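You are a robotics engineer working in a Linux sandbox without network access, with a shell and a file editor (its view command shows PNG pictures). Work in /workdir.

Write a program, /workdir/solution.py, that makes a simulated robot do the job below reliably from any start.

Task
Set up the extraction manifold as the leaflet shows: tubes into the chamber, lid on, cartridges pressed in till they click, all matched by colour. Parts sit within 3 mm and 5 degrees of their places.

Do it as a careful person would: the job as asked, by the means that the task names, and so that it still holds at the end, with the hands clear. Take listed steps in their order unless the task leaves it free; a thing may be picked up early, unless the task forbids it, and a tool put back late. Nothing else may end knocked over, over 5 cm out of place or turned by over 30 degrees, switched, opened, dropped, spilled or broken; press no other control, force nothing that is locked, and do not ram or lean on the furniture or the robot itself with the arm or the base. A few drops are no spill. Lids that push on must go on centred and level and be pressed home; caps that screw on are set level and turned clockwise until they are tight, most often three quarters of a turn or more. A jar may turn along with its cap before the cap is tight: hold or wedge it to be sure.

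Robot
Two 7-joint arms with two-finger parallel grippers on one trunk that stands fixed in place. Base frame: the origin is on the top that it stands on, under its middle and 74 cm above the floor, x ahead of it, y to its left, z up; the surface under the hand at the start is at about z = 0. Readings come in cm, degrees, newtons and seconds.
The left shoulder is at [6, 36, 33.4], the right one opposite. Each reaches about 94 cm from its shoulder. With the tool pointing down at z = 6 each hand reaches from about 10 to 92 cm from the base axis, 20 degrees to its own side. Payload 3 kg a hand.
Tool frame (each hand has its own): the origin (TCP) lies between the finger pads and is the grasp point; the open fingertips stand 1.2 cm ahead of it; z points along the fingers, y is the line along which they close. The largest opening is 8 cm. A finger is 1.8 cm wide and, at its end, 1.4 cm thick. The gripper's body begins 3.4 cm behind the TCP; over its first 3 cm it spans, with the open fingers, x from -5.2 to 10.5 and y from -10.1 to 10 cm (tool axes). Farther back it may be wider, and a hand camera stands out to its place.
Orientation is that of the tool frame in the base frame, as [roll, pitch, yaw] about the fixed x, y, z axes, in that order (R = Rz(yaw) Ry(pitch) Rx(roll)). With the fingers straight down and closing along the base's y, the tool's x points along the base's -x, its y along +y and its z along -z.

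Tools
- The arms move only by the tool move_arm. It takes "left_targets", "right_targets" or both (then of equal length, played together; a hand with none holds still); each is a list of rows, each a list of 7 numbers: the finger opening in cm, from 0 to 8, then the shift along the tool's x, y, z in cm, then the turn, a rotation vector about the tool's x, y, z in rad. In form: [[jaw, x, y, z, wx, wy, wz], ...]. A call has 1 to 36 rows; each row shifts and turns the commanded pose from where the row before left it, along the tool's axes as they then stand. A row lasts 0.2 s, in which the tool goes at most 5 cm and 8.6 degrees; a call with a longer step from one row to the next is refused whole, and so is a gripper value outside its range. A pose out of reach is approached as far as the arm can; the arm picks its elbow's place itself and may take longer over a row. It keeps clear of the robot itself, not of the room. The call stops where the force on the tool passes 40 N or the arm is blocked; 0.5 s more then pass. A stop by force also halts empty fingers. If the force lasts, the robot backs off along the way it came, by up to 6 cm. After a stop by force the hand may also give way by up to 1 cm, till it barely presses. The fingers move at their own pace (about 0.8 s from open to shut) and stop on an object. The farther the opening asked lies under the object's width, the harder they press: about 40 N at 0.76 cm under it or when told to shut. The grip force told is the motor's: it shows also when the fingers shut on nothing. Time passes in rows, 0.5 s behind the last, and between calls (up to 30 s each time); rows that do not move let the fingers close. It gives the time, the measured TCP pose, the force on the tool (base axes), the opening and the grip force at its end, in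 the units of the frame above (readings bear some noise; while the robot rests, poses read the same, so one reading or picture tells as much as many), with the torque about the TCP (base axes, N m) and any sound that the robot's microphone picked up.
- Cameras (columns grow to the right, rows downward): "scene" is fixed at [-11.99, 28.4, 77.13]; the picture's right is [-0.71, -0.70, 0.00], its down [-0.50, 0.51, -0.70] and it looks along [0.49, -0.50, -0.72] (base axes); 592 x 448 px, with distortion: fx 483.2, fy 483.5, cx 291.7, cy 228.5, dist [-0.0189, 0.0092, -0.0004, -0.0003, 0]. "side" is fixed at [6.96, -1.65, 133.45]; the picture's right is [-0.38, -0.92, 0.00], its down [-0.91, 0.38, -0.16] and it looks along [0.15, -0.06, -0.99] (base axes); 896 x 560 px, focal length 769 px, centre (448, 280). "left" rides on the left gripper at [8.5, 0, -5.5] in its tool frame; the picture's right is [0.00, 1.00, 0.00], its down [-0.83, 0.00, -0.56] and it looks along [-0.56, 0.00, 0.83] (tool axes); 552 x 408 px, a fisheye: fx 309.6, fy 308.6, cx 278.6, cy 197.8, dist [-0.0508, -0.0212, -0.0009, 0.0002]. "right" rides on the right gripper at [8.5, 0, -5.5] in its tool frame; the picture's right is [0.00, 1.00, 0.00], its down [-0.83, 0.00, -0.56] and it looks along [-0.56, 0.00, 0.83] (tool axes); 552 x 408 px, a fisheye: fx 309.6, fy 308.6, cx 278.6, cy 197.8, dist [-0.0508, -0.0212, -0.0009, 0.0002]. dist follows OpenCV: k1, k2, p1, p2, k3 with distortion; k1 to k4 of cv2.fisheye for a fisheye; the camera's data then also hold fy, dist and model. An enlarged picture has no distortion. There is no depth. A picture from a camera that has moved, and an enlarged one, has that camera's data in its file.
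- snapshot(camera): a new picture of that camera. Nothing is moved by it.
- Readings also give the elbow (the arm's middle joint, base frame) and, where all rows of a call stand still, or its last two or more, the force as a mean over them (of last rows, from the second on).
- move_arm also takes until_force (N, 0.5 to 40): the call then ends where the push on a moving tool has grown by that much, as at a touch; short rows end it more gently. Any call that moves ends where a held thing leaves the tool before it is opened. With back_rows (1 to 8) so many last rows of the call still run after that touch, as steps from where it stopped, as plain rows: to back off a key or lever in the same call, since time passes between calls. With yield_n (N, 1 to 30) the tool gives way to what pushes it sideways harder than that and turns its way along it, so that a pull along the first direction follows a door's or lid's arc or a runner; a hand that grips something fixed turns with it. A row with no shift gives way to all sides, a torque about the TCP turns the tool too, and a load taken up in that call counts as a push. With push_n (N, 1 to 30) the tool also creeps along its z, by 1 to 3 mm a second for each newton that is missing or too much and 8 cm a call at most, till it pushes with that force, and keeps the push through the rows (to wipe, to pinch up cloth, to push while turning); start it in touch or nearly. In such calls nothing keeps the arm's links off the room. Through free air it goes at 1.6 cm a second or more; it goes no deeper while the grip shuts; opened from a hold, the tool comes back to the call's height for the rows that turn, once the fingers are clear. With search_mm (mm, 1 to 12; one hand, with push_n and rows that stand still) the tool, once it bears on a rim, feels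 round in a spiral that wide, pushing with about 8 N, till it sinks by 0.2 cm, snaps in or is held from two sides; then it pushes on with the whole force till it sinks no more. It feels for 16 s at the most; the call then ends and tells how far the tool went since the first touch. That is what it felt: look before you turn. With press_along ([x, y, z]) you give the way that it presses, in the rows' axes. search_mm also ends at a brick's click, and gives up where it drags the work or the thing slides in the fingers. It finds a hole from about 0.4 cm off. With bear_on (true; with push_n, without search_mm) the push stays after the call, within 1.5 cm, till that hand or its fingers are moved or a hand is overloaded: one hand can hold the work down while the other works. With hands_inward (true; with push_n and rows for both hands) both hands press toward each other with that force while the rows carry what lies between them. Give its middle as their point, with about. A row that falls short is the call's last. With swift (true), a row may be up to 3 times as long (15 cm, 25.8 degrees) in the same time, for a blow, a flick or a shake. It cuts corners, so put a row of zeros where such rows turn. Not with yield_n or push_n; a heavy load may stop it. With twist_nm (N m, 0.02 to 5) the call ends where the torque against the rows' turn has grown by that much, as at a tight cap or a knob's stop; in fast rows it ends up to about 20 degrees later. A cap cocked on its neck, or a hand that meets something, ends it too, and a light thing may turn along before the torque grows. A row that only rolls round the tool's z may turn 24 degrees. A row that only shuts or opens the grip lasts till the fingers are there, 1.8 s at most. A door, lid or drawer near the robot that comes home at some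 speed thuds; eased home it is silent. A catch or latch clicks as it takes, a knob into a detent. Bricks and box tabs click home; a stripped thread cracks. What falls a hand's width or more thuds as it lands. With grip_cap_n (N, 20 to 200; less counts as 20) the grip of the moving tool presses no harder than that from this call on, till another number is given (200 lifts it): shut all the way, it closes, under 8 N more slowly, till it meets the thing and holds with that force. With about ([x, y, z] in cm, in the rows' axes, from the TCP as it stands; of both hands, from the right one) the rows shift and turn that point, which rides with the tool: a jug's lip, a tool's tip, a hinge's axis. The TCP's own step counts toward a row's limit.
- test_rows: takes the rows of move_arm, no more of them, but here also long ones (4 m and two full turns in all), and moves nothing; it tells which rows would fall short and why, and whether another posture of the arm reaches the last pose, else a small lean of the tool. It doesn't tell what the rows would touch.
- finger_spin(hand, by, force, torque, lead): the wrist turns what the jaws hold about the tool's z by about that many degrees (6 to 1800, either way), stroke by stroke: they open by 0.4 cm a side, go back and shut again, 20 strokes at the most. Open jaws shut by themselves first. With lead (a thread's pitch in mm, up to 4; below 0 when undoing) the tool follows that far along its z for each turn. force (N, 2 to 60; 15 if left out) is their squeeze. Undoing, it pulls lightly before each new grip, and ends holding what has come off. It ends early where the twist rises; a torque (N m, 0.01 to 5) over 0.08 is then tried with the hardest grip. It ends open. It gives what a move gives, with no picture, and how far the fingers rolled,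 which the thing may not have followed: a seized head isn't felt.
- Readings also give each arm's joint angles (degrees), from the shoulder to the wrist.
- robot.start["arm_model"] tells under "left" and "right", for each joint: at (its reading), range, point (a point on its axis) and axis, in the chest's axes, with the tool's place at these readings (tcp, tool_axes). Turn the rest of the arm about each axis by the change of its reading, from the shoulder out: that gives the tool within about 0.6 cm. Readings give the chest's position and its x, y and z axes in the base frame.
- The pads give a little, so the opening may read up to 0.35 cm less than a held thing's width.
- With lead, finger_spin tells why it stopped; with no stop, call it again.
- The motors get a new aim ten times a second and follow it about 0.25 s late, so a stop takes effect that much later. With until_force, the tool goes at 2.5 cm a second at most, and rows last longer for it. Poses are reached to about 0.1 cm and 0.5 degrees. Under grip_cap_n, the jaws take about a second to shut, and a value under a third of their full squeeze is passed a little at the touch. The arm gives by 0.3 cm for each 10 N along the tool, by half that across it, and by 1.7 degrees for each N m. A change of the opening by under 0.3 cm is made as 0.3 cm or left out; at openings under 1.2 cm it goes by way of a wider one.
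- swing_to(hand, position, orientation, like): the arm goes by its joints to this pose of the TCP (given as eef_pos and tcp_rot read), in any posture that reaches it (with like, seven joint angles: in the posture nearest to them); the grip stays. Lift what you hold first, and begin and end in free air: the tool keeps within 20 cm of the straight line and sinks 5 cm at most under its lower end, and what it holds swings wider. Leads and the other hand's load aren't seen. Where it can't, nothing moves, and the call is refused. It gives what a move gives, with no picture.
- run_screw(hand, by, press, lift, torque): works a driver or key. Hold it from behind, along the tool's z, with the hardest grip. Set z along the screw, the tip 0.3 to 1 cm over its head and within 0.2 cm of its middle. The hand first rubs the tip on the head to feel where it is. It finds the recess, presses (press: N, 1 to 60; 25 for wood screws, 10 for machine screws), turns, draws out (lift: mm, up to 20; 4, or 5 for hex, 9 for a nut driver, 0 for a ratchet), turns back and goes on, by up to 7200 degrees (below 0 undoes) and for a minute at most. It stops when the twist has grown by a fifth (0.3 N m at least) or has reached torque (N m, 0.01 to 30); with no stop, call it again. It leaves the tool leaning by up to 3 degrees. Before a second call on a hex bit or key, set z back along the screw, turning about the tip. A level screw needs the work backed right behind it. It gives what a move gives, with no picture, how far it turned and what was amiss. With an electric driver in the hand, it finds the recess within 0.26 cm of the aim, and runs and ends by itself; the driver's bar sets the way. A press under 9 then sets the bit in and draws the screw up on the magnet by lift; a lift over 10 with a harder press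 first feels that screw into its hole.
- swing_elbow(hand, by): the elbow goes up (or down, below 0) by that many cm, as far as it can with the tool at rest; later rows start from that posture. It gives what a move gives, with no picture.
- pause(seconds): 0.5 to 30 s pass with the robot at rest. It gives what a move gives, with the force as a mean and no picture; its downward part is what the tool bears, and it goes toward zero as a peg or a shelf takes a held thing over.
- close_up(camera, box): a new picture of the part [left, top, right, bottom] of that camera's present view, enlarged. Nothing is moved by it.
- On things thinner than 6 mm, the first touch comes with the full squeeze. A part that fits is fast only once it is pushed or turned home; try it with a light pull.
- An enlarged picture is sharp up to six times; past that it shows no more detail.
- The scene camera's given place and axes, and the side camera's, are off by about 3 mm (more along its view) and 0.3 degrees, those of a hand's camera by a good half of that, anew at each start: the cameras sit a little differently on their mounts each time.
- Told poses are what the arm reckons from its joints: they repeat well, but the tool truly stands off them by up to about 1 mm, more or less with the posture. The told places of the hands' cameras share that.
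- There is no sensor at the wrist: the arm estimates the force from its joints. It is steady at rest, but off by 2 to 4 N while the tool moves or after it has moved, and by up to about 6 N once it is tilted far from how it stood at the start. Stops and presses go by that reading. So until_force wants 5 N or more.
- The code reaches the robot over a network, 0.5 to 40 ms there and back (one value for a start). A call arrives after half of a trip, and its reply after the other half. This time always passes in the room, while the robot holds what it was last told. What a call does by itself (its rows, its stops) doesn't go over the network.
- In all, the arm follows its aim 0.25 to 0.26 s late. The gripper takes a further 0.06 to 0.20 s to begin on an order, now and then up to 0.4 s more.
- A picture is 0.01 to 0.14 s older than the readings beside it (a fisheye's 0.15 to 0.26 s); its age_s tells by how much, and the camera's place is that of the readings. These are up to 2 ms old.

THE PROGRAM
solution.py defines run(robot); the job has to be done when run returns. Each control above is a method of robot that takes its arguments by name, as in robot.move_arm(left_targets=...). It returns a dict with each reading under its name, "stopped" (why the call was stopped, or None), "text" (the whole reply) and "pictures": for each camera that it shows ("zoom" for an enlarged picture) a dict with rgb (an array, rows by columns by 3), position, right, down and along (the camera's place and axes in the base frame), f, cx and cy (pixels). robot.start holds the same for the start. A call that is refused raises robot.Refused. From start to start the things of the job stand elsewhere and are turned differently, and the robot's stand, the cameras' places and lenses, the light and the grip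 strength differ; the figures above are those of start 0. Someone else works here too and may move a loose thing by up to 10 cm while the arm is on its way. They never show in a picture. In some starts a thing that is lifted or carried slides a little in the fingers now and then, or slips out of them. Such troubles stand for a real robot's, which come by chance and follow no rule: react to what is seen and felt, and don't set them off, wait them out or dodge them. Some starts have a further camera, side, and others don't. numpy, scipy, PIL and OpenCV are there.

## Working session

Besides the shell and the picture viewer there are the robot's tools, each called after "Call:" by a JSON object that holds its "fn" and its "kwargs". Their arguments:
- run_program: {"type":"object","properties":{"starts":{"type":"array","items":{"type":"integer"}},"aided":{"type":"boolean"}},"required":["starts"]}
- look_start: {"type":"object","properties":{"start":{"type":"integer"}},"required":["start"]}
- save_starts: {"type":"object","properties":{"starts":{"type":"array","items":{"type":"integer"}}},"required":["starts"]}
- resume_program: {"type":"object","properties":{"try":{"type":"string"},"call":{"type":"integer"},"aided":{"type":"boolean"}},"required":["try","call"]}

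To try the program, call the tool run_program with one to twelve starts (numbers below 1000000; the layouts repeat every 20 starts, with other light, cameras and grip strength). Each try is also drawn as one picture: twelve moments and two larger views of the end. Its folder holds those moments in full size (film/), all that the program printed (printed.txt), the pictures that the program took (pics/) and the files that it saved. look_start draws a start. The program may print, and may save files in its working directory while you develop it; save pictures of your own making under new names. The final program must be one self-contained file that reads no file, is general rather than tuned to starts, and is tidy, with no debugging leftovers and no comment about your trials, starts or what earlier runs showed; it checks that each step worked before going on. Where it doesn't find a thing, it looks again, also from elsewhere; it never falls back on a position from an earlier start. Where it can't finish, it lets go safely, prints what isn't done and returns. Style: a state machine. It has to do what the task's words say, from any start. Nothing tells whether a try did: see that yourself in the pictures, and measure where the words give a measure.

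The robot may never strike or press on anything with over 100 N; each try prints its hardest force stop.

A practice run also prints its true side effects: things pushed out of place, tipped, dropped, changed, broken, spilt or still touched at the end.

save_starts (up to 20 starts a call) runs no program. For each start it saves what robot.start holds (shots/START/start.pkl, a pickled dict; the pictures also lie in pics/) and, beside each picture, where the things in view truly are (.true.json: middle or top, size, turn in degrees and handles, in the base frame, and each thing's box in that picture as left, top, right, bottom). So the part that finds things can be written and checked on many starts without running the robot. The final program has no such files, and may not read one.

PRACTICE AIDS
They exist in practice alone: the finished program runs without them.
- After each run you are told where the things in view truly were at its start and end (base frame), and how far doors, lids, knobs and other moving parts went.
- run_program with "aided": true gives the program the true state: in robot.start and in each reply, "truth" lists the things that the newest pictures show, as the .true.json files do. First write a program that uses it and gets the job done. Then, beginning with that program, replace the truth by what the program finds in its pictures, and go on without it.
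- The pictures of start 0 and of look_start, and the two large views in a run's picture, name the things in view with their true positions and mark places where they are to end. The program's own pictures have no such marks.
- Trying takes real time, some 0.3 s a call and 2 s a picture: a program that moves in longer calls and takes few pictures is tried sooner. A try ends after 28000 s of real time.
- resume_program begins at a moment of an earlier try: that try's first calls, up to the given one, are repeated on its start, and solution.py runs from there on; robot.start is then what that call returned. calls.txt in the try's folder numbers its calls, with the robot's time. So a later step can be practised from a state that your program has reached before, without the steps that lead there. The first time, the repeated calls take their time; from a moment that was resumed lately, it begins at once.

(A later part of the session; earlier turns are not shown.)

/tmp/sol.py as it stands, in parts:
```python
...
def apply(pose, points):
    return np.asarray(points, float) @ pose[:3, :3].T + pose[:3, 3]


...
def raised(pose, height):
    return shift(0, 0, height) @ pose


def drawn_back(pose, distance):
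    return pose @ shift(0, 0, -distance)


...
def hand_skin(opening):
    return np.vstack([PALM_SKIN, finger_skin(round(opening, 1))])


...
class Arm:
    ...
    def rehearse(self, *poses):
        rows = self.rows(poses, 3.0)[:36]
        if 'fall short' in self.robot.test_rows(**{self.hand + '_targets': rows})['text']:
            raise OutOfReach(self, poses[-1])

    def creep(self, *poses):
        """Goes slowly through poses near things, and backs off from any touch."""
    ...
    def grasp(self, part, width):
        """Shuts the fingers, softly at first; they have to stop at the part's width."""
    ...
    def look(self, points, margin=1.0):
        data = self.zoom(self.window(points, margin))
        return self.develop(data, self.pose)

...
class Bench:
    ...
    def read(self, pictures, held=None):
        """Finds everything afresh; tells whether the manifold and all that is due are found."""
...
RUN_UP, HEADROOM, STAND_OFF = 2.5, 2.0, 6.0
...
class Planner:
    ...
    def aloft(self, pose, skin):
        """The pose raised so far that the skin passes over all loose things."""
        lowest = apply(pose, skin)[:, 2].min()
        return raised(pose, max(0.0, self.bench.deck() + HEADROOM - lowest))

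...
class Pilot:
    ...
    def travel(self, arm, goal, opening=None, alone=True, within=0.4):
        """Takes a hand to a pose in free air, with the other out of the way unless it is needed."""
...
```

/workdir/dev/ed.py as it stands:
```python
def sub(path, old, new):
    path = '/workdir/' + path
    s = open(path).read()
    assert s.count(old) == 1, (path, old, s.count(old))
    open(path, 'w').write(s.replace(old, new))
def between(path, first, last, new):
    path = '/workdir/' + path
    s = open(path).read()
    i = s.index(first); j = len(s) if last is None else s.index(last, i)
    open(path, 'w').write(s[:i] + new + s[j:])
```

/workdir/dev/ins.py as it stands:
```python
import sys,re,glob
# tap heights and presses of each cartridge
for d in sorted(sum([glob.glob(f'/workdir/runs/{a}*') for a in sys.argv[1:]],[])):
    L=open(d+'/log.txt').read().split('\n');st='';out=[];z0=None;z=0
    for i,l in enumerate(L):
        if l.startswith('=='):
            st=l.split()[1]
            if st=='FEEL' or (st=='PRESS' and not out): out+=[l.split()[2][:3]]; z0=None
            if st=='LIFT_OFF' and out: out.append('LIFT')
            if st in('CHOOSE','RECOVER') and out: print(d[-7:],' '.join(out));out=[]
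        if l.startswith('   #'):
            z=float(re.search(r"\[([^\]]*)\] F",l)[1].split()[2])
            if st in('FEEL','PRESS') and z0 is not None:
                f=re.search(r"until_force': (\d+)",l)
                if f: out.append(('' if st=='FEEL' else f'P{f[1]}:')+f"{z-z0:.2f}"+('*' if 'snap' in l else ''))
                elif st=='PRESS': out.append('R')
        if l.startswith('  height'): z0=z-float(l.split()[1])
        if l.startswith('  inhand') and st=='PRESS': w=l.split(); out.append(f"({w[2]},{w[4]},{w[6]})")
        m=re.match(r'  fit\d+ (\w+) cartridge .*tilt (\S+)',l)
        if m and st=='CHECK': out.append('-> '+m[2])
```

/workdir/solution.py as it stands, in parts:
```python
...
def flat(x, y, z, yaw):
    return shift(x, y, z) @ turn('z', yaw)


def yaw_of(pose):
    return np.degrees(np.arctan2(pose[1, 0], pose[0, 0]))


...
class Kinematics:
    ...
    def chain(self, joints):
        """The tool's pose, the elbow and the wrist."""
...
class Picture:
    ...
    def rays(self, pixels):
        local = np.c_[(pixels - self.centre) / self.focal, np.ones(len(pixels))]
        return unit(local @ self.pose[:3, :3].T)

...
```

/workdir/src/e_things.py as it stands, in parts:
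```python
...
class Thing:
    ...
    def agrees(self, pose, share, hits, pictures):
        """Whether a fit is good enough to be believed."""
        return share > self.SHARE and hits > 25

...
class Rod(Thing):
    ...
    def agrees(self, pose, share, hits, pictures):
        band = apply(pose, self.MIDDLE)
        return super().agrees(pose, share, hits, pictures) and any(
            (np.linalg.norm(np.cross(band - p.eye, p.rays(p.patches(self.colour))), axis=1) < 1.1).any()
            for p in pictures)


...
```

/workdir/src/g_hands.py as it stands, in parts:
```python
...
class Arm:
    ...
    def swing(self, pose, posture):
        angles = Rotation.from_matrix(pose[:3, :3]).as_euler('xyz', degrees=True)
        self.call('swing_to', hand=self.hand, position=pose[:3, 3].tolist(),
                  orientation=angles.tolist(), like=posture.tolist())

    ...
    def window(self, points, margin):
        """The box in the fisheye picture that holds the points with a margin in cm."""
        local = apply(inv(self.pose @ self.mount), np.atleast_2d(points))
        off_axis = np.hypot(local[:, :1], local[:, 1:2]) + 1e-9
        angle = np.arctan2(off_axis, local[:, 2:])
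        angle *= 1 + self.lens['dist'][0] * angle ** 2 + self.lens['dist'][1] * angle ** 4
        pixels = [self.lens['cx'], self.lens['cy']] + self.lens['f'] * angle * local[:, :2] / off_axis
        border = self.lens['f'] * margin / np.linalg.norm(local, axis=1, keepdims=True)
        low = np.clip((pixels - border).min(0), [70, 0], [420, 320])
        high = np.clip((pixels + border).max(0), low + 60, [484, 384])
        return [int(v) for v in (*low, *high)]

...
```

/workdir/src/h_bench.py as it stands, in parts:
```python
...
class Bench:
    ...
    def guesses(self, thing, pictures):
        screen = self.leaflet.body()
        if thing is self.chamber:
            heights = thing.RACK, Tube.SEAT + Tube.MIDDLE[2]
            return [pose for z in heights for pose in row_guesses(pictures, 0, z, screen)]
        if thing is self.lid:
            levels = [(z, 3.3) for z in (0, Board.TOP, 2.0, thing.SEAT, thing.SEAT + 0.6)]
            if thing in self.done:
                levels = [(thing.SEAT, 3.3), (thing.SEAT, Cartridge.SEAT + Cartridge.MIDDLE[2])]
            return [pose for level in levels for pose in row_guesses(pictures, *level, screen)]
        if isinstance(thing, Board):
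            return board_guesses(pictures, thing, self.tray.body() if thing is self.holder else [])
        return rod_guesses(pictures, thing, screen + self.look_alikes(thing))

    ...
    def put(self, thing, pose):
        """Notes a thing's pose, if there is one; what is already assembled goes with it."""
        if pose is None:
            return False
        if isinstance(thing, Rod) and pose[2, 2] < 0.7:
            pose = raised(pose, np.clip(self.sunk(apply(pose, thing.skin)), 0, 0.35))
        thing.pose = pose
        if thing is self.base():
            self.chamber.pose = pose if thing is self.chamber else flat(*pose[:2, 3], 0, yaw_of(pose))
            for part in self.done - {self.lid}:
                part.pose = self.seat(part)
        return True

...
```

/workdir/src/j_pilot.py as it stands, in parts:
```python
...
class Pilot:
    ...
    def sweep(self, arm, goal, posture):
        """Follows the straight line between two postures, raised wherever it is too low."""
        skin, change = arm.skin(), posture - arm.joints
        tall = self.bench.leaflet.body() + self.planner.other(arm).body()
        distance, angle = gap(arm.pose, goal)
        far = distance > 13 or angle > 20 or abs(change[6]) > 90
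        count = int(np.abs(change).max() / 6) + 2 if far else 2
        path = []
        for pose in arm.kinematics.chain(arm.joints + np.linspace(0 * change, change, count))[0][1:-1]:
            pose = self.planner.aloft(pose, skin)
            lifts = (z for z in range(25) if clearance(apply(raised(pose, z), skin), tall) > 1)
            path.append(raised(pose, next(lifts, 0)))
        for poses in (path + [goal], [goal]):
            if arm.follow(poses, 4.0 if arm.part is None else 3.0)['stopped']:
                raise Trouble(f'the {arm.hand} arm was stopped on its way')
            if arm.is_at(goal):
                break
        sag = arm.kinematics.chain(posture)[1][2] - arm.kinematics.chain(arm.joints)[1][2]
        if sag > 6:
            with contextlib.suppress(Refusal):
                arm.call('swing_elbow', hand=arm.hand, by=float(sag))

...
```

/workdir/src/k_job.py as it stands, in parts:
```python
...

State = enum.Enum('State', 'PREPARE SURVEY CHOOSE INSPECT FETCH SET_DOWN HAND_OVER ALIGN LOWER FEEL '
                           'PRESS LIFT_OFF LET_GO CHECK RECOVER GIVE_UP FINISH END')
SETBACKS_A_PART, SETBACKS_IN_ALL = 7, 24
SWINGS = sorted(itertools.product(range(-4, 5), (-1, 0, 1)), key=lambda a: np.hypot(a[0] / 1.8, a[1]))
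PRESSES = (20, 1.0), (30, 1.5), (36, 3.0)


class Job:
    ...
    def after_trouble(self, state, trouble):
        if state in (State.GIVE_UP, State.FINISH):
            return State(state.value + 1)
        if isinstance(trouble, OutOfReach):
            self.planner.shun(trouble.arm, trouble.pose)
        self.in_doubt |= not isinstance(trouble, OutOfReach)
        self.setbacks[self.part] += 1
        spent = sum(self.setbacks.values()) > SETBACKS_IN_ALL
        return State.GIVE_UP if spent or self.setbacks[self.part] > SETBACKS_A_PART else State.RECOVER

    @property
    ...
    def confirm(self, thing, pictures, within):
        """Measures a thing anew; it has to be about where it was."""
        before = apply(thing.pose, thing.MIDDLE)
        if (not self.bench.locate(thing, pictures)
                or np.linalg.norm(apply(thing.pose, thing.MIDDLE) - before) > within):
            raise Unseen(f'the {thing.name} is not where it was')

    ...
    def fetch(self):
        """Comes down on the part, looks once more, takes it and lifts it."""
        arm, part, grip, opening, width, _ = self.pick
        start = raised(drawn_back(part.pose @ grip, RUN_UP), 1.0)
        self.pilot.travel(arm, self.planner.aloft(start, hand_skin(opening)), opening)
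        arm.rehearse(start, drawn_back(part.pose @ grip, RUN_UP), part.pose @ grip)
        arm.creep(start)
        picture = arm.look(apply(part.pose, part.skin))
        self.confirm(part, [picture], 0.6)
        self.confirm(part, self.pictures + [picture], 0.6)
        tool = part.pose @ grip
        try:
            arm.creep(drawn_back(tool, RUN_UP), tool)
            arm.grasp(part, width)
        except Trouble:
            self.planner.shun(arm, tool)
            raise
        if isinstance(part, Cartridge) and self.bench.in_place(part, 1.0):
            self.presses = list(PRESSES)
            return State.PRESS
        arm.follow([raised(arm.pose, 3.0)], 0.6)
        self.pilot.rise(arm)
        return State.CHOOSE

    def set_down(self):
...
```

View /tmp/a.png

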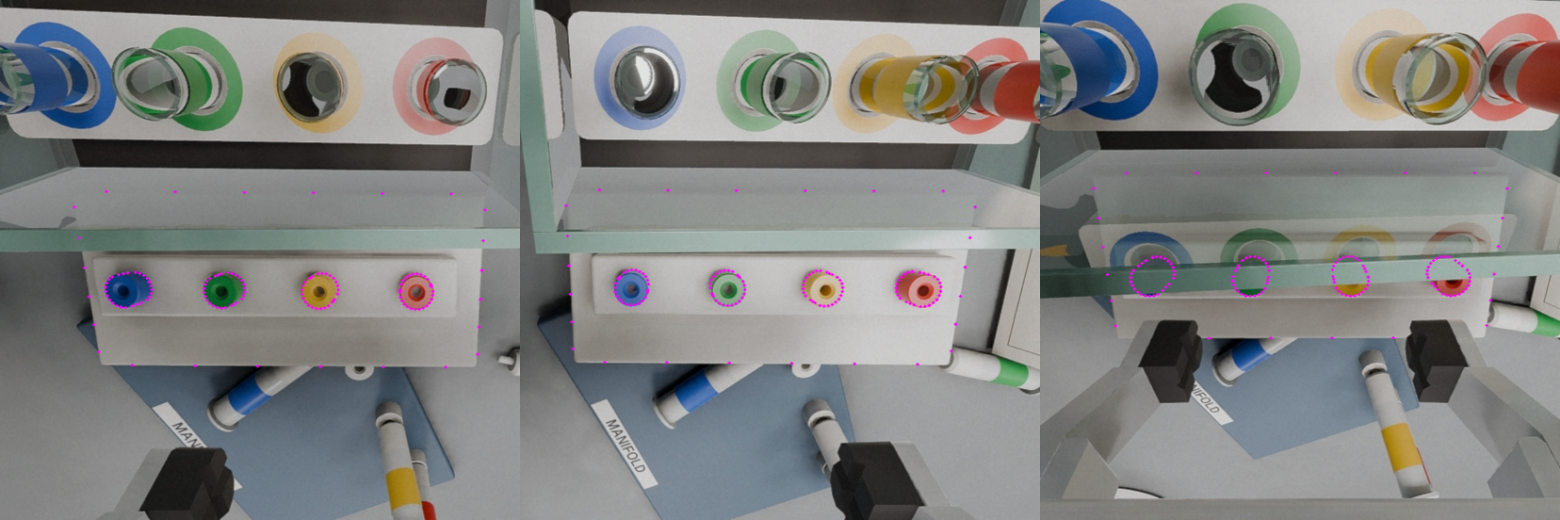

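```bash
cd /workdir && cat > /tmp/e.py <<'EOF'
exec(open('/workdir/dev/ed.py').read())
sub('src/k_job.py', '''        start = raised(drawn_back(part.pose @ grip, RUN_UP), 1.0)
        self.pilot.travel(arm, self.planner.aloft(start, hand_skin(opening)), opening)
        arm.rehearse(start, drawn_back(part.pose @ grip, RUN_UP), part.pose @ grip)
        arm.creep(start)
        picture = arm.look(apply(part.pose, part.skin))
        self.confirm(part, [picture], 0.6)
        self.confirm(part, self.pictures + [picture], 0.6)
        tool = part.pose @ grip
        try:
            arm.creep(drawn_back(tool, RUN_UP), tool)
            arm.grasp(part, width)
''', '''        tool = part.pose @ grip
        start = raised(drawn_back(tool, RUN_UP), 1.0)
        self.pilot.travel(arm, self.planner.aloft(start, hand_skin(opening)), opening)
        arm.rehearse(start, drawn_back(tool, RUN_UP), tool)
        try:
            arm.creep(start)
            picture = arm.look(apply(part.pose, part.skin))
            if self.attempt % 3:
                self.confirm(part, [picture], 0.6)
            self.confirm(part, self.pictures + [picture], 0.6)
            tool = part.pose @ grip
            arm.creep(drawn_back(tool, RUN_UP), tool)
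            arm.grasp(part, width)
''')
EOF
python3 /tmp/e.py; awk 'length > 100 {print FILENAME": "FNR": "length}' src/*.py; python3 -m pyflakes --version 2>/dev/null; python3 -m flake8 --version 2>/dev/null; cat src/*.py > /tmp/final.py; python3 - <<'EOF'
import re,collections
s=open('/tmp/final.py').read()
words=collections.Counter(re.findall(r'[A-Za-z_][A-Za-z_0-9]*',s))
import ast
t=ast.parse(s)
names=set()
for n in ast.walk(t):
    if isinstance(n,(ast.FunctionDef,ast.ClassDef)): names.add(n.name)
    elif isinstance(n,ast.Name) and isinstance(n.ctx,ast.Store): names.add(n.id)
    elif isinstance(n,ast.Attribute) and isinstance(n.ctx,ast.Store): names.add(n.attr)
    elif isinstance(n,ast.arg): names.add(n.arg)
print([n for n in sorted(names) if words[n]<2])
EOF
cat dev/sum.py
```

```text
src/e_things.py: 173: 104
src/g_hands.py: 160: 102
src/h_bench.py: 119: 102
src/j_pilot.py: 28: 103
src/k_job.py: 5: 101
src/k_job.py: 8: 102
src/k_job.py: 48: 102
['align', 'check', 'choose', 'feel', 'finish', 'give_up', 'hand_over', 'inspect', 'let_go', 'lift_off', 'prepare', 'survey']
import sys,re,glob
# short digest of a try's log: python3 dev/sum.py 015
for d in sorted(sum([glob.glob(f'/workdir/runs/{a}*') for a in sys.argv[1:]],[])):
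    L=open(d+'/log.txt').read().split('\n'); print('##',d.split('/')[-1]); out=[];low={};st=''
    for i,l in enumerate(L):
        if l.startswith('=='):
            w=l.split(); st=w[1]; last=l
            if st in('INSPECT',): out.append('\n '+''.join(x[0] for x in w[2:-3])+w[-3]+':')
            if st not in('CHOOSE',): out.append({'INSPECT':'i','FETCH':'f','ALIGN':'a','LOWER':'n','FEEL':'F','PRESS':'P','LET_GO':'g','CHECK':'c'}.get(st,st))
        elif l.startswith('!!'): out.append(f'\n   L{i+1} '+l+'\n   ')
        elif 'POSTURE' in l and not l.endswith(('0.0/0','0.1/0','0.2/0','0.1/1','0.2/1','0.0/1')): out.append(f'[short L{i+1} {l.split()[-1]}]')
        elif l.startswith('  pick') and st=='INSPECT': w=l.split(); k=w.index('tilt'); out.append(f"({w[k-1][0]} t{w[k+1]} d{w[k+3]} o{w[k+5]}{' R' if w[k+7]=='True' else ''})")
        elif l.startswith('  fit'):
            m=re.match(r'  fit(\d+) (.*?) p\[.*share (\S+) hits (\S+)',l); k=(st[:3],m[2].split()[-1][:4])
            if k not in low or float(m[3])<low[k][0]: low[k]=(float(m[3]),m[4],m[1])
        elif l.startswith('   #'):
            if 'snap' in l: out.append('snap')
            if 'search_mm' in l: out.append('SEARCH')
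            if ' swing_to' in l: out.append('SWING')
            if 'stopped' in l and 'as much as was asked' not in l: out.append(f'[STOP L{i+1}]')
        elif l.startswith('  height') and L[i+1].startswith('   #') and 'n1 ' in L[i+1]: out.append('h'+l.split()[1])
    print(' '.join(out)); print(' low:',' '.join(f'{a}.{b}={v[0]}/{v[1]}@{v[2]}' for (a,b),v in low.items()),'|',last.split('#')[1])
```

```bash
cd /workdir && cat > /tmp/e.py <<'EOF'
exec(open('/workdir/dev/ed.py').read())
sub('src/e_things.py', '''        return super().agrees(pose, share, hits, pictures) and any(
            (np.linalg.norm(np.cross(band - p.eye, p.rays(p.patches(self.colour))), axis=1) < 1.1).any()
            for p in pictures)
''', '''        misses = (np.cross(band - p.eye, p.rays(p.patches(self.colour))) for p in pictures)
        return (super().agrees(pose, share, hits, pictures)
                and any((np.linalg.norm(miss, axis=1) < 1.1).any() for miss in misses))
''')
sub('src/g_hands.py', '''        pixels = [self.lens['cx'], self.lens['cy']] + self.lens['f'] * angle * local[:, :2] / off_axis
''', '''        centre = self.lens['cx'], self.lens['cy']
        pixels = centre + self.lens['f'] * angle * local[:, :2] / off_axis
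''')
sub('src/h_bench.py', '''            self.chamber.pose = pose if thing is self.chamber else flat(*pose[:2, 3], 0, yaw_of(pose))
''', '''            if thing is self.lid:
                self.chamber.pose = flat(*pose[:2, 3], 0, yaw_of(pose))
''')
sub('src/j_pilot.py', '''        path = []
        for pose in arm.kinematics.chain(arm.joints + np.linspace(0 * change, change, count))[0][1:-1]:
''', '''        path = []
        for pose in arm.kinematics.chain(np.linspace(arm.joints, posture, count))[0][1:-1]:
''')
sub('src/k_job.py', '''State = enum.Enum('State', 'PREPARE SURVEY CHOOSE INSPECT FETCH SET_DOWN HAND_OVER ALIGN LOWER FEEL '
                           'PRESS LIFT_OFF LET_GO CHECK RECOVER GIVE_UP FINISH END')
''', '''State = enum.Enum('State', 'PREPARE SURVEY CHOOSE INSPECT FETCH SET_DOWN HAND_OVER ALIGN LOWER '
                           'FEEL PRESS LIFT_OFF LET_GO CHECK RECOVER GIVE_UP FINISH END')
''')
sub('src/k_job.py', '''SWINGS = sorted(itertools.product(range(-4, 5), (-1, 0, 1)), key=lambda a: np.hypot(a[0] / 1.8, a[1]))
PRESSES = (20, 1.0), (30, 1.5), (36, 3.0)
''', '''SWINGS = sorted(itertools.product(range(-4, 5), (-1, 0, 1)),  # pitch and roll, the least first
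                key=lambda swing: np.hypot(swing[0] / 1.8, swing[1]))
PRESSES = (20, 1.0), (30, 1.5), (36, 3.0)  # force, and how far past the seat the hand aims
''')
sub('src/k_job.py', '''        spent = sum(self.setbacks.values()) > SETBACKS_IN_ALL
        return State.GIVE_UP if spent or self.setbacks[self.part] > SETBACKS_A_PART else State.RECOVER
''', '''        spent = (self.setbacks[self.part] > SETBACKS_A_PART
                 or sum(self.setbacks.values()) > SETBACKS_IN_ALL)
        return State.GIVE_UP if spent else State.RECOVER
''')
EOF
python3 /tmp/e.py; awk 'length > 100 {print FILENAME": "FNR": "length}' src/*.py; ./build.sh && python3 -c "import ast;ast.parse(open('solution.py').read())" && wc -l solution.py
```

```text
built 1952
1952 solution.py
```

Call:
{"fn": "run_program", "kwargs": {"starts": [100,101,102,103,104,105,106,107], "aided": false}}

```text
start 100: the program ran to its end; ended at 692 s after 434 calls; force stops 0; side effects: none; picture: runs/028_start100/film.png
truly, at the start (base frame, cm): manifold chamber middle [34.9, -14.6, 4.8], turned -1.0 degrees; collection tube middle [27.5, 15.6, 4.6], turned -65.0 degrees; collection tube middle [29.4, 11.6, 4.6], turned -65.0 degrees; collection tube middle [31.2, 7.6, 4.6], turned -65.0 degrees; collection tube middle [33.1, 3.7, 4.6], turned -65.0 degrees; manifold lid middle [28.7, -32.7, 2.6], turned -109.0 degrees; extraction cartridge middle [37.2, -28.7, 4.7], turned -109.0 degrees; extraction cartridge middle [35.8, -32.8, 4.7], turned -109.0 degrees; extraction cartridge middle [34.4, -37.0, 4.7], turned -109.0 degrees; extraction cartridge middle [33.0, -41.1, 4.7], turned -109.0 degrees; manifold leaflet middle [58.9, -12.5, 13.3], turned -93.0 degrees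; collection tube holder middle [30.3, 9.6, 1.7], turned -65.0 degrees; cartridge holder middle [30.2, -33.2, 1.0], turned -109.0 degrees; lens wipe box middle [64.0, -61.0, 3.5], turned -97.0 degrees
truly, at the end (base frame, cm): manifold chamber middle [34.9, -14.7, 4.8], turned -1.0 degrees; collection tube middle [35.2, -14.7, 4.8], turned -65.0 degrees; collection tube middle [27.2, -14.5, 4.8], turned -69.0 degrees; collection tube middle [39.1, -14.8, 4.8], turned 11.0 degrees; collection tube middle [31.1, -14.6, 4.8], turned -65.0 degrees; manifold lid middle [33.1, -14.6, 10.8], turned -1.0 degrees; extraction cartridge middle [39.1, -14.7, 15.4], turned -83.0 degrees; extraction cartridge middle [35.1, -14.6, 15.4], turned -158.0 degrees; extraction cartridge middle [31.1, -14.6, 15.4], turned -86.0 degrees; extraction cartridge middle [27.1, -14.5, 15.4], turned -69.0 degrees
The manifold is set up.

start 101: the program ran to its end; ended at 606 s after 395 calls; force stops 0; side effects: none; picture: runs/028_start101/film.png
truly, at the start (base frame, cm): manifold chamber middle [28.7, 9.1, 4.8], turned 60.0 degrees; collection tube middle [35.4, 41.7, 4.6], turned -94.0 degrees; collection tube middle [35.1, 37.3, 4.6], turned -94.0 degrees; collection tube middle [34.8, 32.9, 4.6], turned -94.0 degrees; collection tube middle [34.5, 28.5, 4.6], turned -94.0 degrees; manifold lid middle [27.9, -18.9, 2.6], turned -87.0 degrees; extraction cartridge middle [34.4, -11.9, 4.7], turned -87.0 degrees; extraction cartridge middle [34.6, -16.3, 4.7], turned -87.0 degrees; extraction cartridge middle [34.8, -20.7, 4.7], turned -87.0 degrees; extraction cartridge middle [35.1, -25.1, 4.7], turned -87.0 degrees; collection tube holder middle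 [34.9, 35.1, 1.7], turned -94.0 degrees; label tape roll middle [64.0, 59.0, 1.0], turned -90.0 degrees; lens wipe box middle [64.0, -41.0, 3.5], turned -97.0 degrees; manifold leaflet middle [57.8, 12.1, 13.3], turned -101.0 degrees
truly, at the end (base frame, cm): manifold chamber middle [28.7, 9.1, 4.8], turned 60.0 degrees; collection tube middle [28.8, 9.3, 4.8], turned -154.0 degrees; collection tube middle [24.7, 2.4, 4.8], turned -78.0 degrees; collection tube middle [30.9, 12.8, 4.8], turned -79.0 degrees; collection tube middle [26.7, 5.9, 4.8], turned -139.0 degrees; manifold lid middle [27.8, 7.6, 10.8], turned 60.0 degrees; extraction cartridge middle [30.8, 12.8, 15.4], turned -68.0 degrees; extraction cartridge middle [28.8, 9.3, 15.4], turned -98.0 degrees; extraction cartridge middle [26.8, 5.9, 15.4], turned -68.0 degrees; extraction cartridge middle [24.7, 2.4, 15.4], turned -73.0 degrees
The manifold is set up.

start 102: the program ran to its end; ended at 981 s after 538 calls; force stops 0; side effects: none; picture: runs/028_start102/film.png
truly, at the start (base frame, cm): manifold chamber middle [29.7, 0.4, 4.8], turned -153.0 degrees; collection tube middle [32.7, 33.0, 4.6], turned -100.0 degrees; collection tube middle [31.9, 28.7, 4.6], turned -100.0 degrees; collection tube middle [31.2, 24.3, 4.6], turned -100.0 degrees; collection tube middle [30.4, 20.0, 4.6], turned -100.0 degrees; manifold lid middle [24.2, -29.4, 2.6], turned 81.0 degrees; extraction cartridge middle [31.9, -14.9, 1.4], turned -175.0 degrees; extraction cartridge middle [32.0, -23.4, 4.7], turned -91.0 degrees; extraction cartridge middle [31.9, -27.8, 4.7], turned -91.0 degrees; extraction cartridge middle [32.8, -33.8, 1.6], turned 103.0 degrees; manifold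 leaflet middle [55.4, 7.7, 13.3], turned -89.0 degrees; label tape roll middle [59.0, 49.0, 1.0], turned -90.0 degrees; collection tube holder middle [31.6, 26.5, 1.7], turned -100.0 degrees
truly, at the end (base frame, cm): manifold chamber middle [29.7, 0.4, 4.8], turned -153.0 degrees; collection tube middle [29.4, 0.3, 4.8], turned -46.0 degrees; collection tube middle [36.6, 3.9, 4.8], turned -73.0 degrees; collection tube middle [25.9, -1.5, 4.8], turned -104.0 degrees; collection tube middle [33.0, 2.1, 4.8], turned -56.0 degrees; manifold lid middle [31.2, 1.3, 10.8], turned -153.0 degrees; extraction cartridge middle [25.8, -1.5, 15.4], turned 37.0 degrees; extraction cartridge middle [29.5, 0.3, 15.4], turned -85.0 degrees; extraction cartridge middle [33.0, 2.2, 15.4], turned -108.0 degrees; extraction cartridge middle [36.6, 4.0, 15.4], turned 177.0 degrees
hand_over: the blue cartridge slipped out of the fingers
fetch: the left hand touched something on its way
The manifold is set up.

start 103: the program ran to its end; ended at 806 s after 448 calls; force stops 0; side effects: none; picture: runs/028_start103/film.png
truly, at the start (base frame, cm): manifold chamber middle [25.6, 4.9, 4.8], turned -151.0 degrees; collection tube middle [25.1, 36.1, 4.6], turned -75.0 degrees; collection tube middle [26.2, 31.8, 4.6], turned -75.0 degrees; collection tube middle [27.4, 27.6, 4.6], turned -75.0 degrees; collection tube middle [28.6, 23.4, 4.6], turned -75.0 degrees; manifold lid middle [22.8, -21.9, 2.6], turned -86.0 degrees; extraction cartridge middle [29.4, -8.4, 0.9], turned 85.0 degrees; extraction cartridge middle [29.5, -19.2, 4.7], turned -86.0 degrees; extraction cartridge middle [29.8, -23.6, 4.7], turned -86.0 degrees; extraction cartridge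 middle [31.7, -30.2, 1.6], turned -95.0 degrees; label tape roll middle [59.0, 54.0, 1.0], turned -90.0 degrees; manifold leaflet middle [54.2, 16.4, 13.3], turned -81.0 degrees; lens wipe box middle [59.0, -46.0, 3.5], turned -97.0 degrees; collection tube holder middle [26.8, 29.7, 1.7], turned -75.0 degrees
truly, at the end (base frame, cm): manifold chamber middle [25.6, 4.9, 4.8], turned -151.0 degrees; collection tube middle [25.4, 4.8, 4.8], turned -76.0 degrees; collection tube middle [32.4, 8.6, 4.8], turned -76.0 degrees; collection tube middle [21.9, 2.9, 4.8], turned -166.0 degrees; collection tube middle [28.8, 6.7, 4.8], turned -76.0 degrees; manifold lid middle [27.1, 5.7, 10.8], turned -151.0 degrees; extraction cartridge middle [21.8, 2.9, 15.4], turned -52.0 degrees; extraction cartridge middle [25.3, 4.8, 15.4], turned 111.0 degrees; extraction cartridge middle [28.8, 6.7, 15.4], turned -101.0 degrees; extraction cartridge middle [32.4, 8.6, 15.4], turned 86.0 degrees
The manifold is set up.

start 104: the program ran to its end; ended at 896 s after 488 calls; force stops 0; side effects: none; picture: runs/028_start104/film.png
truly, at the start (base frame, cm): manifold chamber middle [26.5, -7.4, 4.8], turned 135.0 degrees; collection tube middle [23.6, 28.3, 4.6], turned -83.0 degrees; collection tube middle [24.1, 24.0, 4.6], turned -83.0 degrees; collection tube middle [24.6, 19.6, 4.6], turned -83.0 degrees; collection tube middle [25.1, 15.2, 4.6], turned -83.0 degrees; manifold lid middle [23.0, -31.0, 2.6], turned -83.0 degrees; extraction cartridge middle [28.9, -23.5, 4.7], turned -82.0 degrees; extraction cartridge middle [29.4, -27.9, 4.7], turned -82.0 degrees; extraction cartridge middle [30.8, -34.7, 1.8], turned 97.0 degrees;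 extraction cartridge middle [31.8, -37.9, 1.6], turned -25.0 degrees; manifold leaflet middle [53.1, -10.0, 13.3], turned -82.0 degrees; lens wipe box middle [59.0, -56.0, 3.5], turned -97.0 degrees; label tape roll middle [59.0, 44.0, 1.0], turned -90.0 degrees; cartridge holder middle [24.6, -30.8, 1.0], turned -82.0 degrees; collection tube holder middle [24.3, 21.8, 1.7], turned -83.0 degrees
truly, at the end (base frame, cm): manifold chamber middle [26.5, -7.4, 4.8], turned 135.0 degrees; collection tube middle [26.4, -7.2, 4.8], turned 37.0 degrees; collection tube middle [32.1, -12.9, 4.8], turned -119.0 degrees; collection tube middle [23.5, -4.4, 4.8], turned -53.0 degrees; collection tube middle [29.2, -10.0, 4.8], turned 52.0 degrees; manifold lid middle [27.7, -8.6, 10.8], turned 135.0 degrees; extraction cartridge middle [23.5, -4.4, 15.4], turned -164.0 degrees; extraction cartridge middle [26.3, -7.2, 15.4], turned -99.0 degrees; extraction cartridge middle [29.2, -10.0, 15.4], turned 158.0 degrees; extraction cartridge middle [31.8, -12.8, 15.4], turned 158.0 degrees
The manifold is set up.

start 105: the program ran to its end; ended at 709 s after 432 calls; force stops 0; side effects: none; picture: runs/028_start105/film.png
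truly, at the start (base frame, cm): manifold chamber middle [28.9, 5.8, 4.8], turned 158.0 degrees; collection tube middle [29.4, 36.1, 4.6], turned -91.0 degrees; collection tube middle [29.3, 31.7, 4.6], turned -91.0 degrees; collection tube middle [29.2, 27.3, 4.6], turned -91.0 degrees; collection tube middle [29.0, 22.9, 4.6], turned -91.0 degrees; manifold lid middle [28.9, -15.0, 2.6], turned -98.0 degrees; extraction cartridge middle [36.5, -9.3, 4.7], turned -98.0 degrees; extraction cartridge middle [36.0, -13.7, 4.7], turned -98.0 degrees; extraction cartridge middle [35.4, -18.0, 4.7], turned -98.0 degrees; extraction cartridge middle [34.5, -27.5, 1.2], turned -126.0 degrees; manifold leaflet middle [56.7, -1.5, 13.3], turned -85.0 degrees; collection tube holder middle [29.2, 29.5, 1.7], turned -91.0 degrees; lens wipe box middle [64.0, -41.0, 3.5], turned -97.0 degrees
truly, at the end (base frame, cm): manifold chamber middle [28.9, 5.8, 4.8], turned 158.0 degrees; collection tube middle [28.7, 5.9, 4.8], turned -98.0 degrees; collection tube middle [36.1, 2.9, 4.8], turned -114.0 degrees; collection tube middle [25.0, 7.4, 4.8], turned -158.0 degrees; collection tube middle [32.4, 4.4, 4.8], turned -84.0 degrees; manifold lid middle [30.5, 5.1, 10.8], turned 158.0 degrees; extraction cartridge middle [25.0, 7.4, 15.4], turned -90.0 degrees; extraction cartridge middle [28.7, 5.9, 15.4], turned -32.0 degrees; extraction cartridge middle [32.4, 4.4, 15.4], turned -104.0 degrees; extraction cartridge middle [36.1, 2.9, 15.4], turned 46.0 degrees
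align: the chamber is not where it was
The manifold is set up.

start 106: the program ran to its end; ended at 819 s after 449 calls; force stops 0; side effects: none; picture: runs/028_start106/film.png
truly, at the start (base frame, cm): manifold chamber middle [30.2, -1.0, 4.8], turned 124.0 degrees; collection tube middle [29.8, 32.2, 4.6], turned -77.0 degrees; collection tube middle [30.8, 27.9, 4.6], turned -77.0 degrees; collection tube middle [31.8, 23.6, 4.6], turned -77.0 degrees; collection tube middle [32.7, 19.3, 4.6], turned -77.0 degrees; manifold lid middle [24.0, -25.6, 2.6], turned -88.0 degrees; extraction cartridge middle [31.3, -18.9, 4.7], turned -90.0 degrees; extraction cartridge middle [33.7, -21.6, 1.4], turned -63.0 degrees; extraction cartridge middle [34.5, -28.5, 1.2], turned -25.0 degrees; extraction cartridge middle [32.2, -37.0, 1.2], turned -121.0 degrees; manifold leaflet middle [53.1, 5.7, 13.3], turned -87.0 degrees; collection tube holder middle [31.3, 25.7, 1.7], turned -77.0 degrees; label tape roll middle [59.0, 49.0, 1.0], turned -90.0 degrees
truly, at the end (base frame, cm): manifold chamber middle [30.2, -1.0, 4.8], turned 124.0 degrees; collection tube middle [30.1, -0.8, 4.8], turned -72.0 degrees; collection tube middle [34.5, -7.4, 4.8], turned -132.0 degrees; collection tube middle [27.9, 2.6, 4.8], turned -11.0 degrees; collection tube middle [32.3, -4.0, 4.8], turned -88.0 degrees; manifold lid middle [31.1, -2.4, 10.8], turned 124.0 degrees; extraction cartridge middle [27.8, 2.6, 15.4], turned -150.0 degrees; extraction cartridge middle [30.0, -0.8, 15.4], turned 57.0 degrees; extraction cartridge middle [32.3, -4.1, 15.4], turned 5.0 degrees; extraction cartridge middle [34.5, -7.4, 15.4], turned 179.0 degrees
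The manifold is set up.

start 107: the program ran to its end; ended at 630 s after 391 calls; force stops 0; side effects: none; picture: runs/028_start107/film.png
truly, at the start (base frame, cm): manifold chamber middle [25.7, -0.6, 4.8], turned -155.0 degrees; collection tube middle [31.8, 33.1, 4.6], turned -119.0 degrees; collection tube middle [29.7, 29.3, 4.6], turned -119.0 degrees; collection tube middle [27.5, 25.4, 4.6], turned -119.0 degrees; collection tube middle [25.4, 21.6, 4.6], turned -119.0 degrees; manifold lid middle [22.7, -26.0, 2.6], turned -73.0 degrees; extraction cartridge middle [27.3, -17.7, 4.7], turned -73.0 degrees; extraction cartridge middle [28.6, -21.9, 4.7], turned -73.0 degrees; extraction cartridge middle [31.7, -28.8, 1.6], turned -87.0 degrees; extraction cartridge middle [31.1, -30.3, 4.7], turned -73.0 degrees; manifold leaflet middle [54.0, -3.4, 13.3], turned -90.0 degrees; label tape roll middle [59.0, 49.0, 1.0], turned -90.0 degrees; cartridge holder middle [24.2, -25.5, 1.0], turned -73.0 degrees; lens wipe box middle [59.0, -51.0, 3.5], turned -97.0 degrees; collection tube holder middle [28.6, 27.4, 1.7], turned -119.0 degrees
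truly, at the end (base frame, cm): manifold chamber middle [25.8, -0.6, 4.8], turned -155.0 degrees; collection tube middle [25.6, -0.7, 4.8], turned -169.0 degrees; collection tube middle [32.8, 2.7, 4.8], turned -124.0 degrees; collection tube middle [21.9, -2.4, 4.8], turned -110.0 degrees; collection tube middle [29.1, 1.0, 4.8], turned -124.0 degrees; manifold lid middle [27.4, 0.2, 10.8], turned -155.0 degrees; extraction cartridge middle [21.9, -2.3, 15.4], turned -63.0 degrees; extraction cartridge middle [25.5, -0.6, 15.4], turned -88.0 degrees; extraction cartridge middle [29.2, 1.1, 15.4], turned 160.0 degrees; extraction cartridge middle [32.8, 2.8, 15.4], turned -65.0 degrees
The manifold is set up.
```

```bash
cd /workdir && python3 dev/sum.py 028 | cut -c1-260; python3 dev/ins.py 028 2>&1 | cut -c1-220 | head -60
```

```text
## 028_start100
PREPARE SWING SURVEY 
 yt#34: i (l t0 d0.4 o3.2) f a n g c 
 gt#67: i (r t-10 d0.4 o3.2) f a n g c 
 bt#101: i (r t0 d0.4 o3.2) f a n g c 
 rt#137: i (l t0 d0.4 o3.2) f a n g c 
 l#179: i (l t-10 d-4.1 o6.6) f a n g c 
 bc#215: i (l t0 d1.4 o3.2) f a F P P snap P g c 
 yc#259: i (l t-10 d1.4 o3.2) f a F P LIFT_OFF a F P h0.56 snap P g c 
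 gc#342: i (l t0 d1.4 o3.2) f a F P P h0.36 snap P g c 
 rc#386: i (l t-10 d1.4 o3.2) f a F P P snap P g c FINISH
 low: SUR.pads=0.96/115@0 INS.tube=0.64/77@11 FET.tube=0.65/116@13 ALI.tube=0.72/38@36 ALI.cham=0.6/65@26 CHE.cham=0.72/297@29 CHE.tube=0.63/93@19 INS.lid=0.94/251@44 FET.lid=0.95/379@46 ALI.lid=0.91/67@99 CHE.lid=0.92/152@93 INS.cart=0.83/145@82 FET.cart=0.8/
## 028_start101
PREPARE SURVEY SWING 
 yt#34: i [short L42 0.3/0] (r t0 d0.4 o3.2) f a n g c 
 gt#69: i [short L89 0.4/0] (l t-20 d0.4 o3.2) f a n g c 
 bt#106: i (r t0 d0.4 o3.2) f a n g c 
 rt#147: i (r t0 d0.4 o3.2) f a n g c 
 l#180: i SWING (l t-10 d-4.1 o6.6) f a n g c 
 bc#215: i (l t-10 d1.4 o3.2) f a F P snap P g c 
 yc#254: i (l t-10 d1.4 o3.2) f a F P h0.46 snap P g c 
 rc#308: i (l t0 d1.4 o3.2) f a F P h0.59 snap P g c 
 gc#348: i (l t-10 d1.4 o3.2) f a F P h0.60 P snap P g c FINISH [short L558 0.4/0]
 low: SUR.pads=0.94/113@0 INS.tube=0.51/58@11 FET.tube=0.52/91@13 ALI.tube=0.63/32@14 ALI.cham=0.58/82@41 CHE.cham=0.62/266@42 CHE.tube=0.49/72@21 INS.lid=0.82/220@44 FET.lid=0.86/342@46 ALI.lid=0.87/100@66 CHE.lid=0.85/187@60 INS.cart=0.76/123@84 FET.cart=0.6
## 028_start102
PREPARE SURVEY SWING 
 yt#34: i [short L44 0.4/0] (r t-10 d0.4 o3.2) f a n g c 
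 gt#73: i (r t0 d0.4 o3.2) f a n g c 
 bt#109: i (r t0 d0.4 o3.2) f a n g c 
 rt#145: i (r t0 d0.4 o3.2) f a n g c 
 l#181: i SWING (l t0 d-4.0 o6.6) f a n g c 
 gc#219: i (l t0 d1.4 o3.2) f a F P snap P g c 
 yc#261: i (l t0 d1.4 o3.2) f a F P snap P g c 
 bc#303: i (l t90 d4.8 o2.8) f HAND_OVER [STOP L440] 
   L441 !! TROUBLE hand_over the blue cartridge slipped out of the fingers
    RECOVER SWING SURVEY 
 rc#349: i (l t90 d5.9 o2.8) f HAND_OVER a SWING F P snap P g c 
 bc#408: i (l t-90 d1.2 o2.3 R) f [STOP L592] 
   L594 !! TROUBLE fetch the left hand touched something on its way
    RECOVER SURVEY 
 bc#452: i (r t-90 d1.8 o2.3 R) f SET_DOWN 
 bc#475: i (r t90 d4.8 o2.8) f HAND_OVER a SWING F P snap P g c FINISH
 low: SUR.pads=0.96/115@1 INS.tube=0.56/65@13 FET.tube=0.59/103@15 ALI.tube=0.68/35@31 ALI.cham=0.58/63@30 CHE.cham=0.66/279@33 CHE.tube=0.6/88@23 INS.lid=0.95/252@46 FET.lid=0.95/124@47 ALI.lid=0.9/112@49 CHE.lid=0.89/112@151 INS.cart=0.0/0@81 FET.cart=0.41/1
## 028_start103
PREPARE SURVEY [short L14 0.3/0] SWING 
 yt#34: i (r t0 d0.4 o3.2) f a n g c 
 gt#68: i (r t0 d0.4 o3.2) f a n g c 
 bt#103: i [short L140 4.4/7] (r t0 d0.4 o3.2) f [short L148 3.6/1] SWING a n g c 
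 rt#146: i (r t0 d0.4 o3.2) f a n g c 
 l#180: i (l t0 d-4.0 o6.6) f a n g c 
 gc#214: i (l t-10 d1.4 o3.2) f a F P h0.53 snap P g c 
 yc#254: i (l t0 d1.4 o3.2) f a F P h0.58 P snap P g c 
 rc#300: i (l t90 d5.9 o2.8) f HAND_OVER a SWING F P P h0.29 snap P g c 
 bc#366: i SWING (l t90 d1.2 o2.3 R) f SET_DOWN 
 bc#391: i (l t90 d4.8 o2.8) f HAND_OVER a F P h0.50 snap P g c FINISH
 low: SUR.pads=0.91/110@0 INS.tube=0.74/88@31 FET.tube=0.75/135@4 ALI.tube=0.71/36@27 ALI.cham=0.53/57@26 CHE.cham=0.66/286@29 CHE.tube=0.6/87@30 INS.lid=0.94/249@40 FET.lid=0.94/373@42 ALI.lid=0.89/110@43 CHE.lid=0.87/117@122 INS.cart=0.0/0@77 FET.cart=0.42/1
## 028_start104
PREPARE SURVEY 
 yt#33: i SWING (r t10 d0.4 o3.2) f a n g c 
 gt#68: i (r t10 d0.4 o3.2) f a n g c 
 bt#101: i (r t0 d0.4 o3.2) f a n g c 
 rt#134: i (r t0 d0.4 o3.2) f a n g c 
 l#168: i SWING (l t0 d-4.0 o6.6) f a n g c 
 bc#214: i (l t0 d1.4 o3.2) f a F P snap P g c 
 gc#266: i (l t0 d1.4 o3.2) f a F P P snap P g c 
 yc#314: i (l t-18 d3.6 o8.0 R) f SET_DOWN 
 yc#337: i SWING (r t90 d4.8 o2.8) f HAND_OVER a F P snap P g c 
 rc#397: i (l t135 d3.6 o8.0 R) f SET_DOWN 
 rc#423: i (r t90 d4.8 o2.8) f HAND_OVER a F P snap P g c FINISH
 low: SUR.pads=0.88/106@1 INS.tube=0.73/86@2 FET.tube=0.74/131@13 ALI.tube=0.76/39@7 ALI.cham=0.57/146@8 CHE.cham=0.69/288@27 CHE.tube=0.52/77@19 INS.lid=0.98/258@38 FET.lid=0.98/387@40 ALI.lid=0.91/115@52 CHE.lid=0.91/148@111 INS.cart=0.0/0@95 FET.cart=0.43/1
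## 028_start105
PREPARE SURVEY SWING 
 yt#35: i [short L41 0.3/0] (r t0 d0.4 o3.2) f a n g c 
 gt#71: i (r t0 d0.4 o3.2) f a n g c 
 bt#104: i (r t0 d0.4 o3.2) f a 
   L159 !! TROUBLE align the chamber is not where it was
    RECOVER [short L163 0.3/0] SWING SURVEY a n g c 
 rt#164: i (r t0 d0.4 o3.2) f a n g c 
 l#198: i SWING (l t0 d-4.0 o6.6) f a n g c 
 yc#233: i (l t0 d1.4 o3.2) f a F P snap P g c 
 bc#279: i (r t0 d1.4 o3.2) f a F P P snap P g c 
 gc#325: i (r t0 d1.4 o3.2) f a F P snap P g c 
 rc#368: i (l t75 d5.7 o2.8) f HAND_OVER a F P h0.58 P h0.42 snap P g c FINISH
 low: SUR.pads=0.94/113@0 INS.tube=0.63/76@11 FET.tube=0.59/35@12 ALI.tube=0.71/36@31 ALI.cham=0.43/47@26 CHE.cham=0.62/257@33 CHE.tube=0.58/84@19 INS.lid=0.93/246@44 FET.lid=0.94/371@46 ALI.lid=0.89/109@47 CHE.lid=0.88/166@79 INS.cart=0.53/81@93 FET.cart=0.47
## 028_start106
PREPARE SURVEY SWING 
 yt#34: i [short L43 0.3/1] (r t10 d0.4 o3.2) f a n g c 
 gt#69: i (r t0 d0.4 o3.2) f a n g c 
 bt#102: i (r t0 d0.4 o3.2) f a n g c 
 rt#136: i (r t0 d0.4 o3.2) f a n g c 
 l#170: i [short L224 0.4/1] SWING (l t0 d-4.0 o6.6) f a n g c 
 bc#209: i (l t0 d1.4 o3.2) f a F P snap P g c 
 gc#256: i (l t75 d5.2 o2.8) f HAND_OVER a F P P snap P g c 
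 rc#326: i (r t105 d5.0 o2.8) f HAND_OVER a [short L494 0.3/0] F P snap P g c 
 yc#387: i (l t75 d4.6 o2.8) f HAND_OVER a F P snap P g c FINISH [short L627 0.3/0] SWING
 low: SUR.pads=0.97/116@1 INS.tube=0.7/85@20 FET.tube=0.66/118@13 ALI.tube=0.79/40@16 ALI.cham=0.54/131@8 CHE.cham=0.7/304@36 CHE.tube=0.52/76@19 INS.lid=0.94/248@38 FET.lid=0.94/373@40 ALI.lid=0.9/112@43 CHE.lid=0.9/119@133 INS.cart=0.0/0@66 FET.cart=0.43/107
## 028_start107
PREPARE SURVEY SWING 
 yt#34: i (r t0 d0.4 o3.2) f a n g c 
 gt#68: i (r t0 d0.4 o3.2) f a n g c 
 bt#101: i (r t0 d0.4 o3.2) f a n g c 
 rt#137: i (r t0 d0.4 o3.2) f a n g c 
 l#173: i [short L225 0.3/0] (l t0 d-4.0 o6.6) f a n g c 
 bc#207: i (l t0 d1.4 o3.2) f a F P snap P g c 
 rc#246: i (l t0 d1.4 o3.2) f a F P snap P g c 
 gc#288: i (l t0 d1.4 o3.2) f a F P h0.41 snap P g c 
 yc#332: i SWING (r t-105 d6.1 o2.8) f HAND_OVER a F P snap P g c FINISH
 low: SUR.pads=0.97/117@0 INS.tube=0.62/74@11 FET.tube=0.62/112@13 ALI.tube=0.7/36@27 ALI.cham=0.63/151@8 CHE.cham=0.69/308@29 CHE.tube=0.57/83@19 INS.lid=0.94/247@42 FET.lid=0.93/369@44 ALI.lid=0.85/102@45 CHE.lid=0.89/149@84 INS.cart=0.51/79@87 FET.cart=0.5/
tart100 blu 0.88 0.88 0.66 (-0.04,-0.00,1.7) P20:0.24 (-0.05,-0.00,1.3) P30:-0.04*
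tart100 yel 0.89 0.87 0.88 0.88 0.86 0.87 0.86 0.87 0.87 0.86 0.86 0.87 0.83 0.00 (+0.22,+0.07,8.3) LIFT yel 0.75 0.71 0.47 (+0.53,+0.22,11.7) R P20:-0.05*
tart100 gre 0.83 0.57 (-0.06,-0.01,1.9) P20:0.33 (-0.07,-0.02,1.1) R P30:-0.03*
tart100 red 0.79 0.80 0.57 (-0.00,-0.06,0.9) P20:0.46 (-0.03,-0.04,0.9) P30:0.01*
tart101 blu 0.85 0.48 (+0.01,-0.03,2.1) P20:-0.04*
tart101 yel 0.89 0.88 0.90 0.90 0.89 0.89 0.89 0.81 0.42 (+0.03,-0.04,1.5) R P20:-0.04*
tart101 red 0.84 0.53 (-0.06,-0.11,2.0) R P20:-0.03*
tart101 gre 0.89 0.49 (+0.43,-0.07,4.6) R P20:0.35 (+0.44,-0.08,4.7) P30:0.06*
tart102 gre 0.85 0.52 (+0.01,-0.03,1.5) P20:-0.04*
tart102 yel 0.88 0.56 (+0.03,+0.08,2.2) P20:-0.08*
tart102 red 0.85 0.58 (+0.01,+0.09,2.1) P20:-0.04*
tart102 blu 0.85 0.51 (+0.06,+0.10,3.5) P20:-0.12*
tart103 gre 0.73 0.31 (+0.41,-0.07,5.1) R P20:0.01*
tart103 yel 0.85 0.60 (-0.04,+0.01,1.4) R P20:0.34 (-0.02,-0.02,0.5) P30:-0.05*
tart103 red 0.87 0.85 0.60 (-0.02,+0.05,2.5) P20:0.30 (-0.02,+0.05,2.8) R P30:-0.06*
tart103 blu 0.86 0.44 (-0.05,-0.05,1.7) R P20:-0.05*
tart104 blu 0.83 0.83 0.81 0.44 (-0.03,+0.02,1.0) P20:-0.08*
tart104 gre 0.81 0.46 (+0.03,-0.11,2.4) P20:0.23 (+0.02,-0.12,2.3) P30:-0.04*
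tart104 yel 0.87 0.47 (-0.01,-0.01,1.5) P20:-0.08*
tart104 red 0.88 0.50 (+0.08,+0.15,2.5) P20:-0.18* R
tart105 yel 0.88 0.63 (-0.01,-0.00,0.4) P20:-0.05*
tart105 blu 0.90 0.45 (+0.01,-0.05,3.0) P20:0.40 (+0.01,-0.06,3.0) P30:-0.03*
tart105 gre 0.88 0.86 0.82 0.48 (-0.00,+0.05,3.8) P20:-0.07*
tart105 red 0.86 0.88 0.58 (+0.27,-0.02,2.2) R P20:0.38 (+0.42,-0.04,6.1) R P30:-0.01*
tart106 blu 0.81 0.78 0.49 (+0.10,+0.10,2.4) P20:-0.13*
tart106 gre 0.85 0.83 0.81 0.41 (+0.01,-0.05,1.4) P20:0.23 (-0.02,-0.04,1.1) P30:-0.08*
tart106 red 0.82 0.43 (-0.01,+0.05,2.8) P20:-0.10*
tart106 yel 0.84 0.55 (+0.04,+0.05,2.3) P20:-0.06*
tart107 blu 0.86 0.49 (-0.01,-0.03,1.1) P20:-0.03*
tart107 red 0.88 0.49 (-0.02,+0.04,1.7) P20:-0.02*
tart107 gre 0.89 0.51 (+0.04,+0.12,3.7) R P20:-0.10*
tart107 yel 0.88 0.46 (-0.05,-0.00,1.6) P20:-0.01*
```

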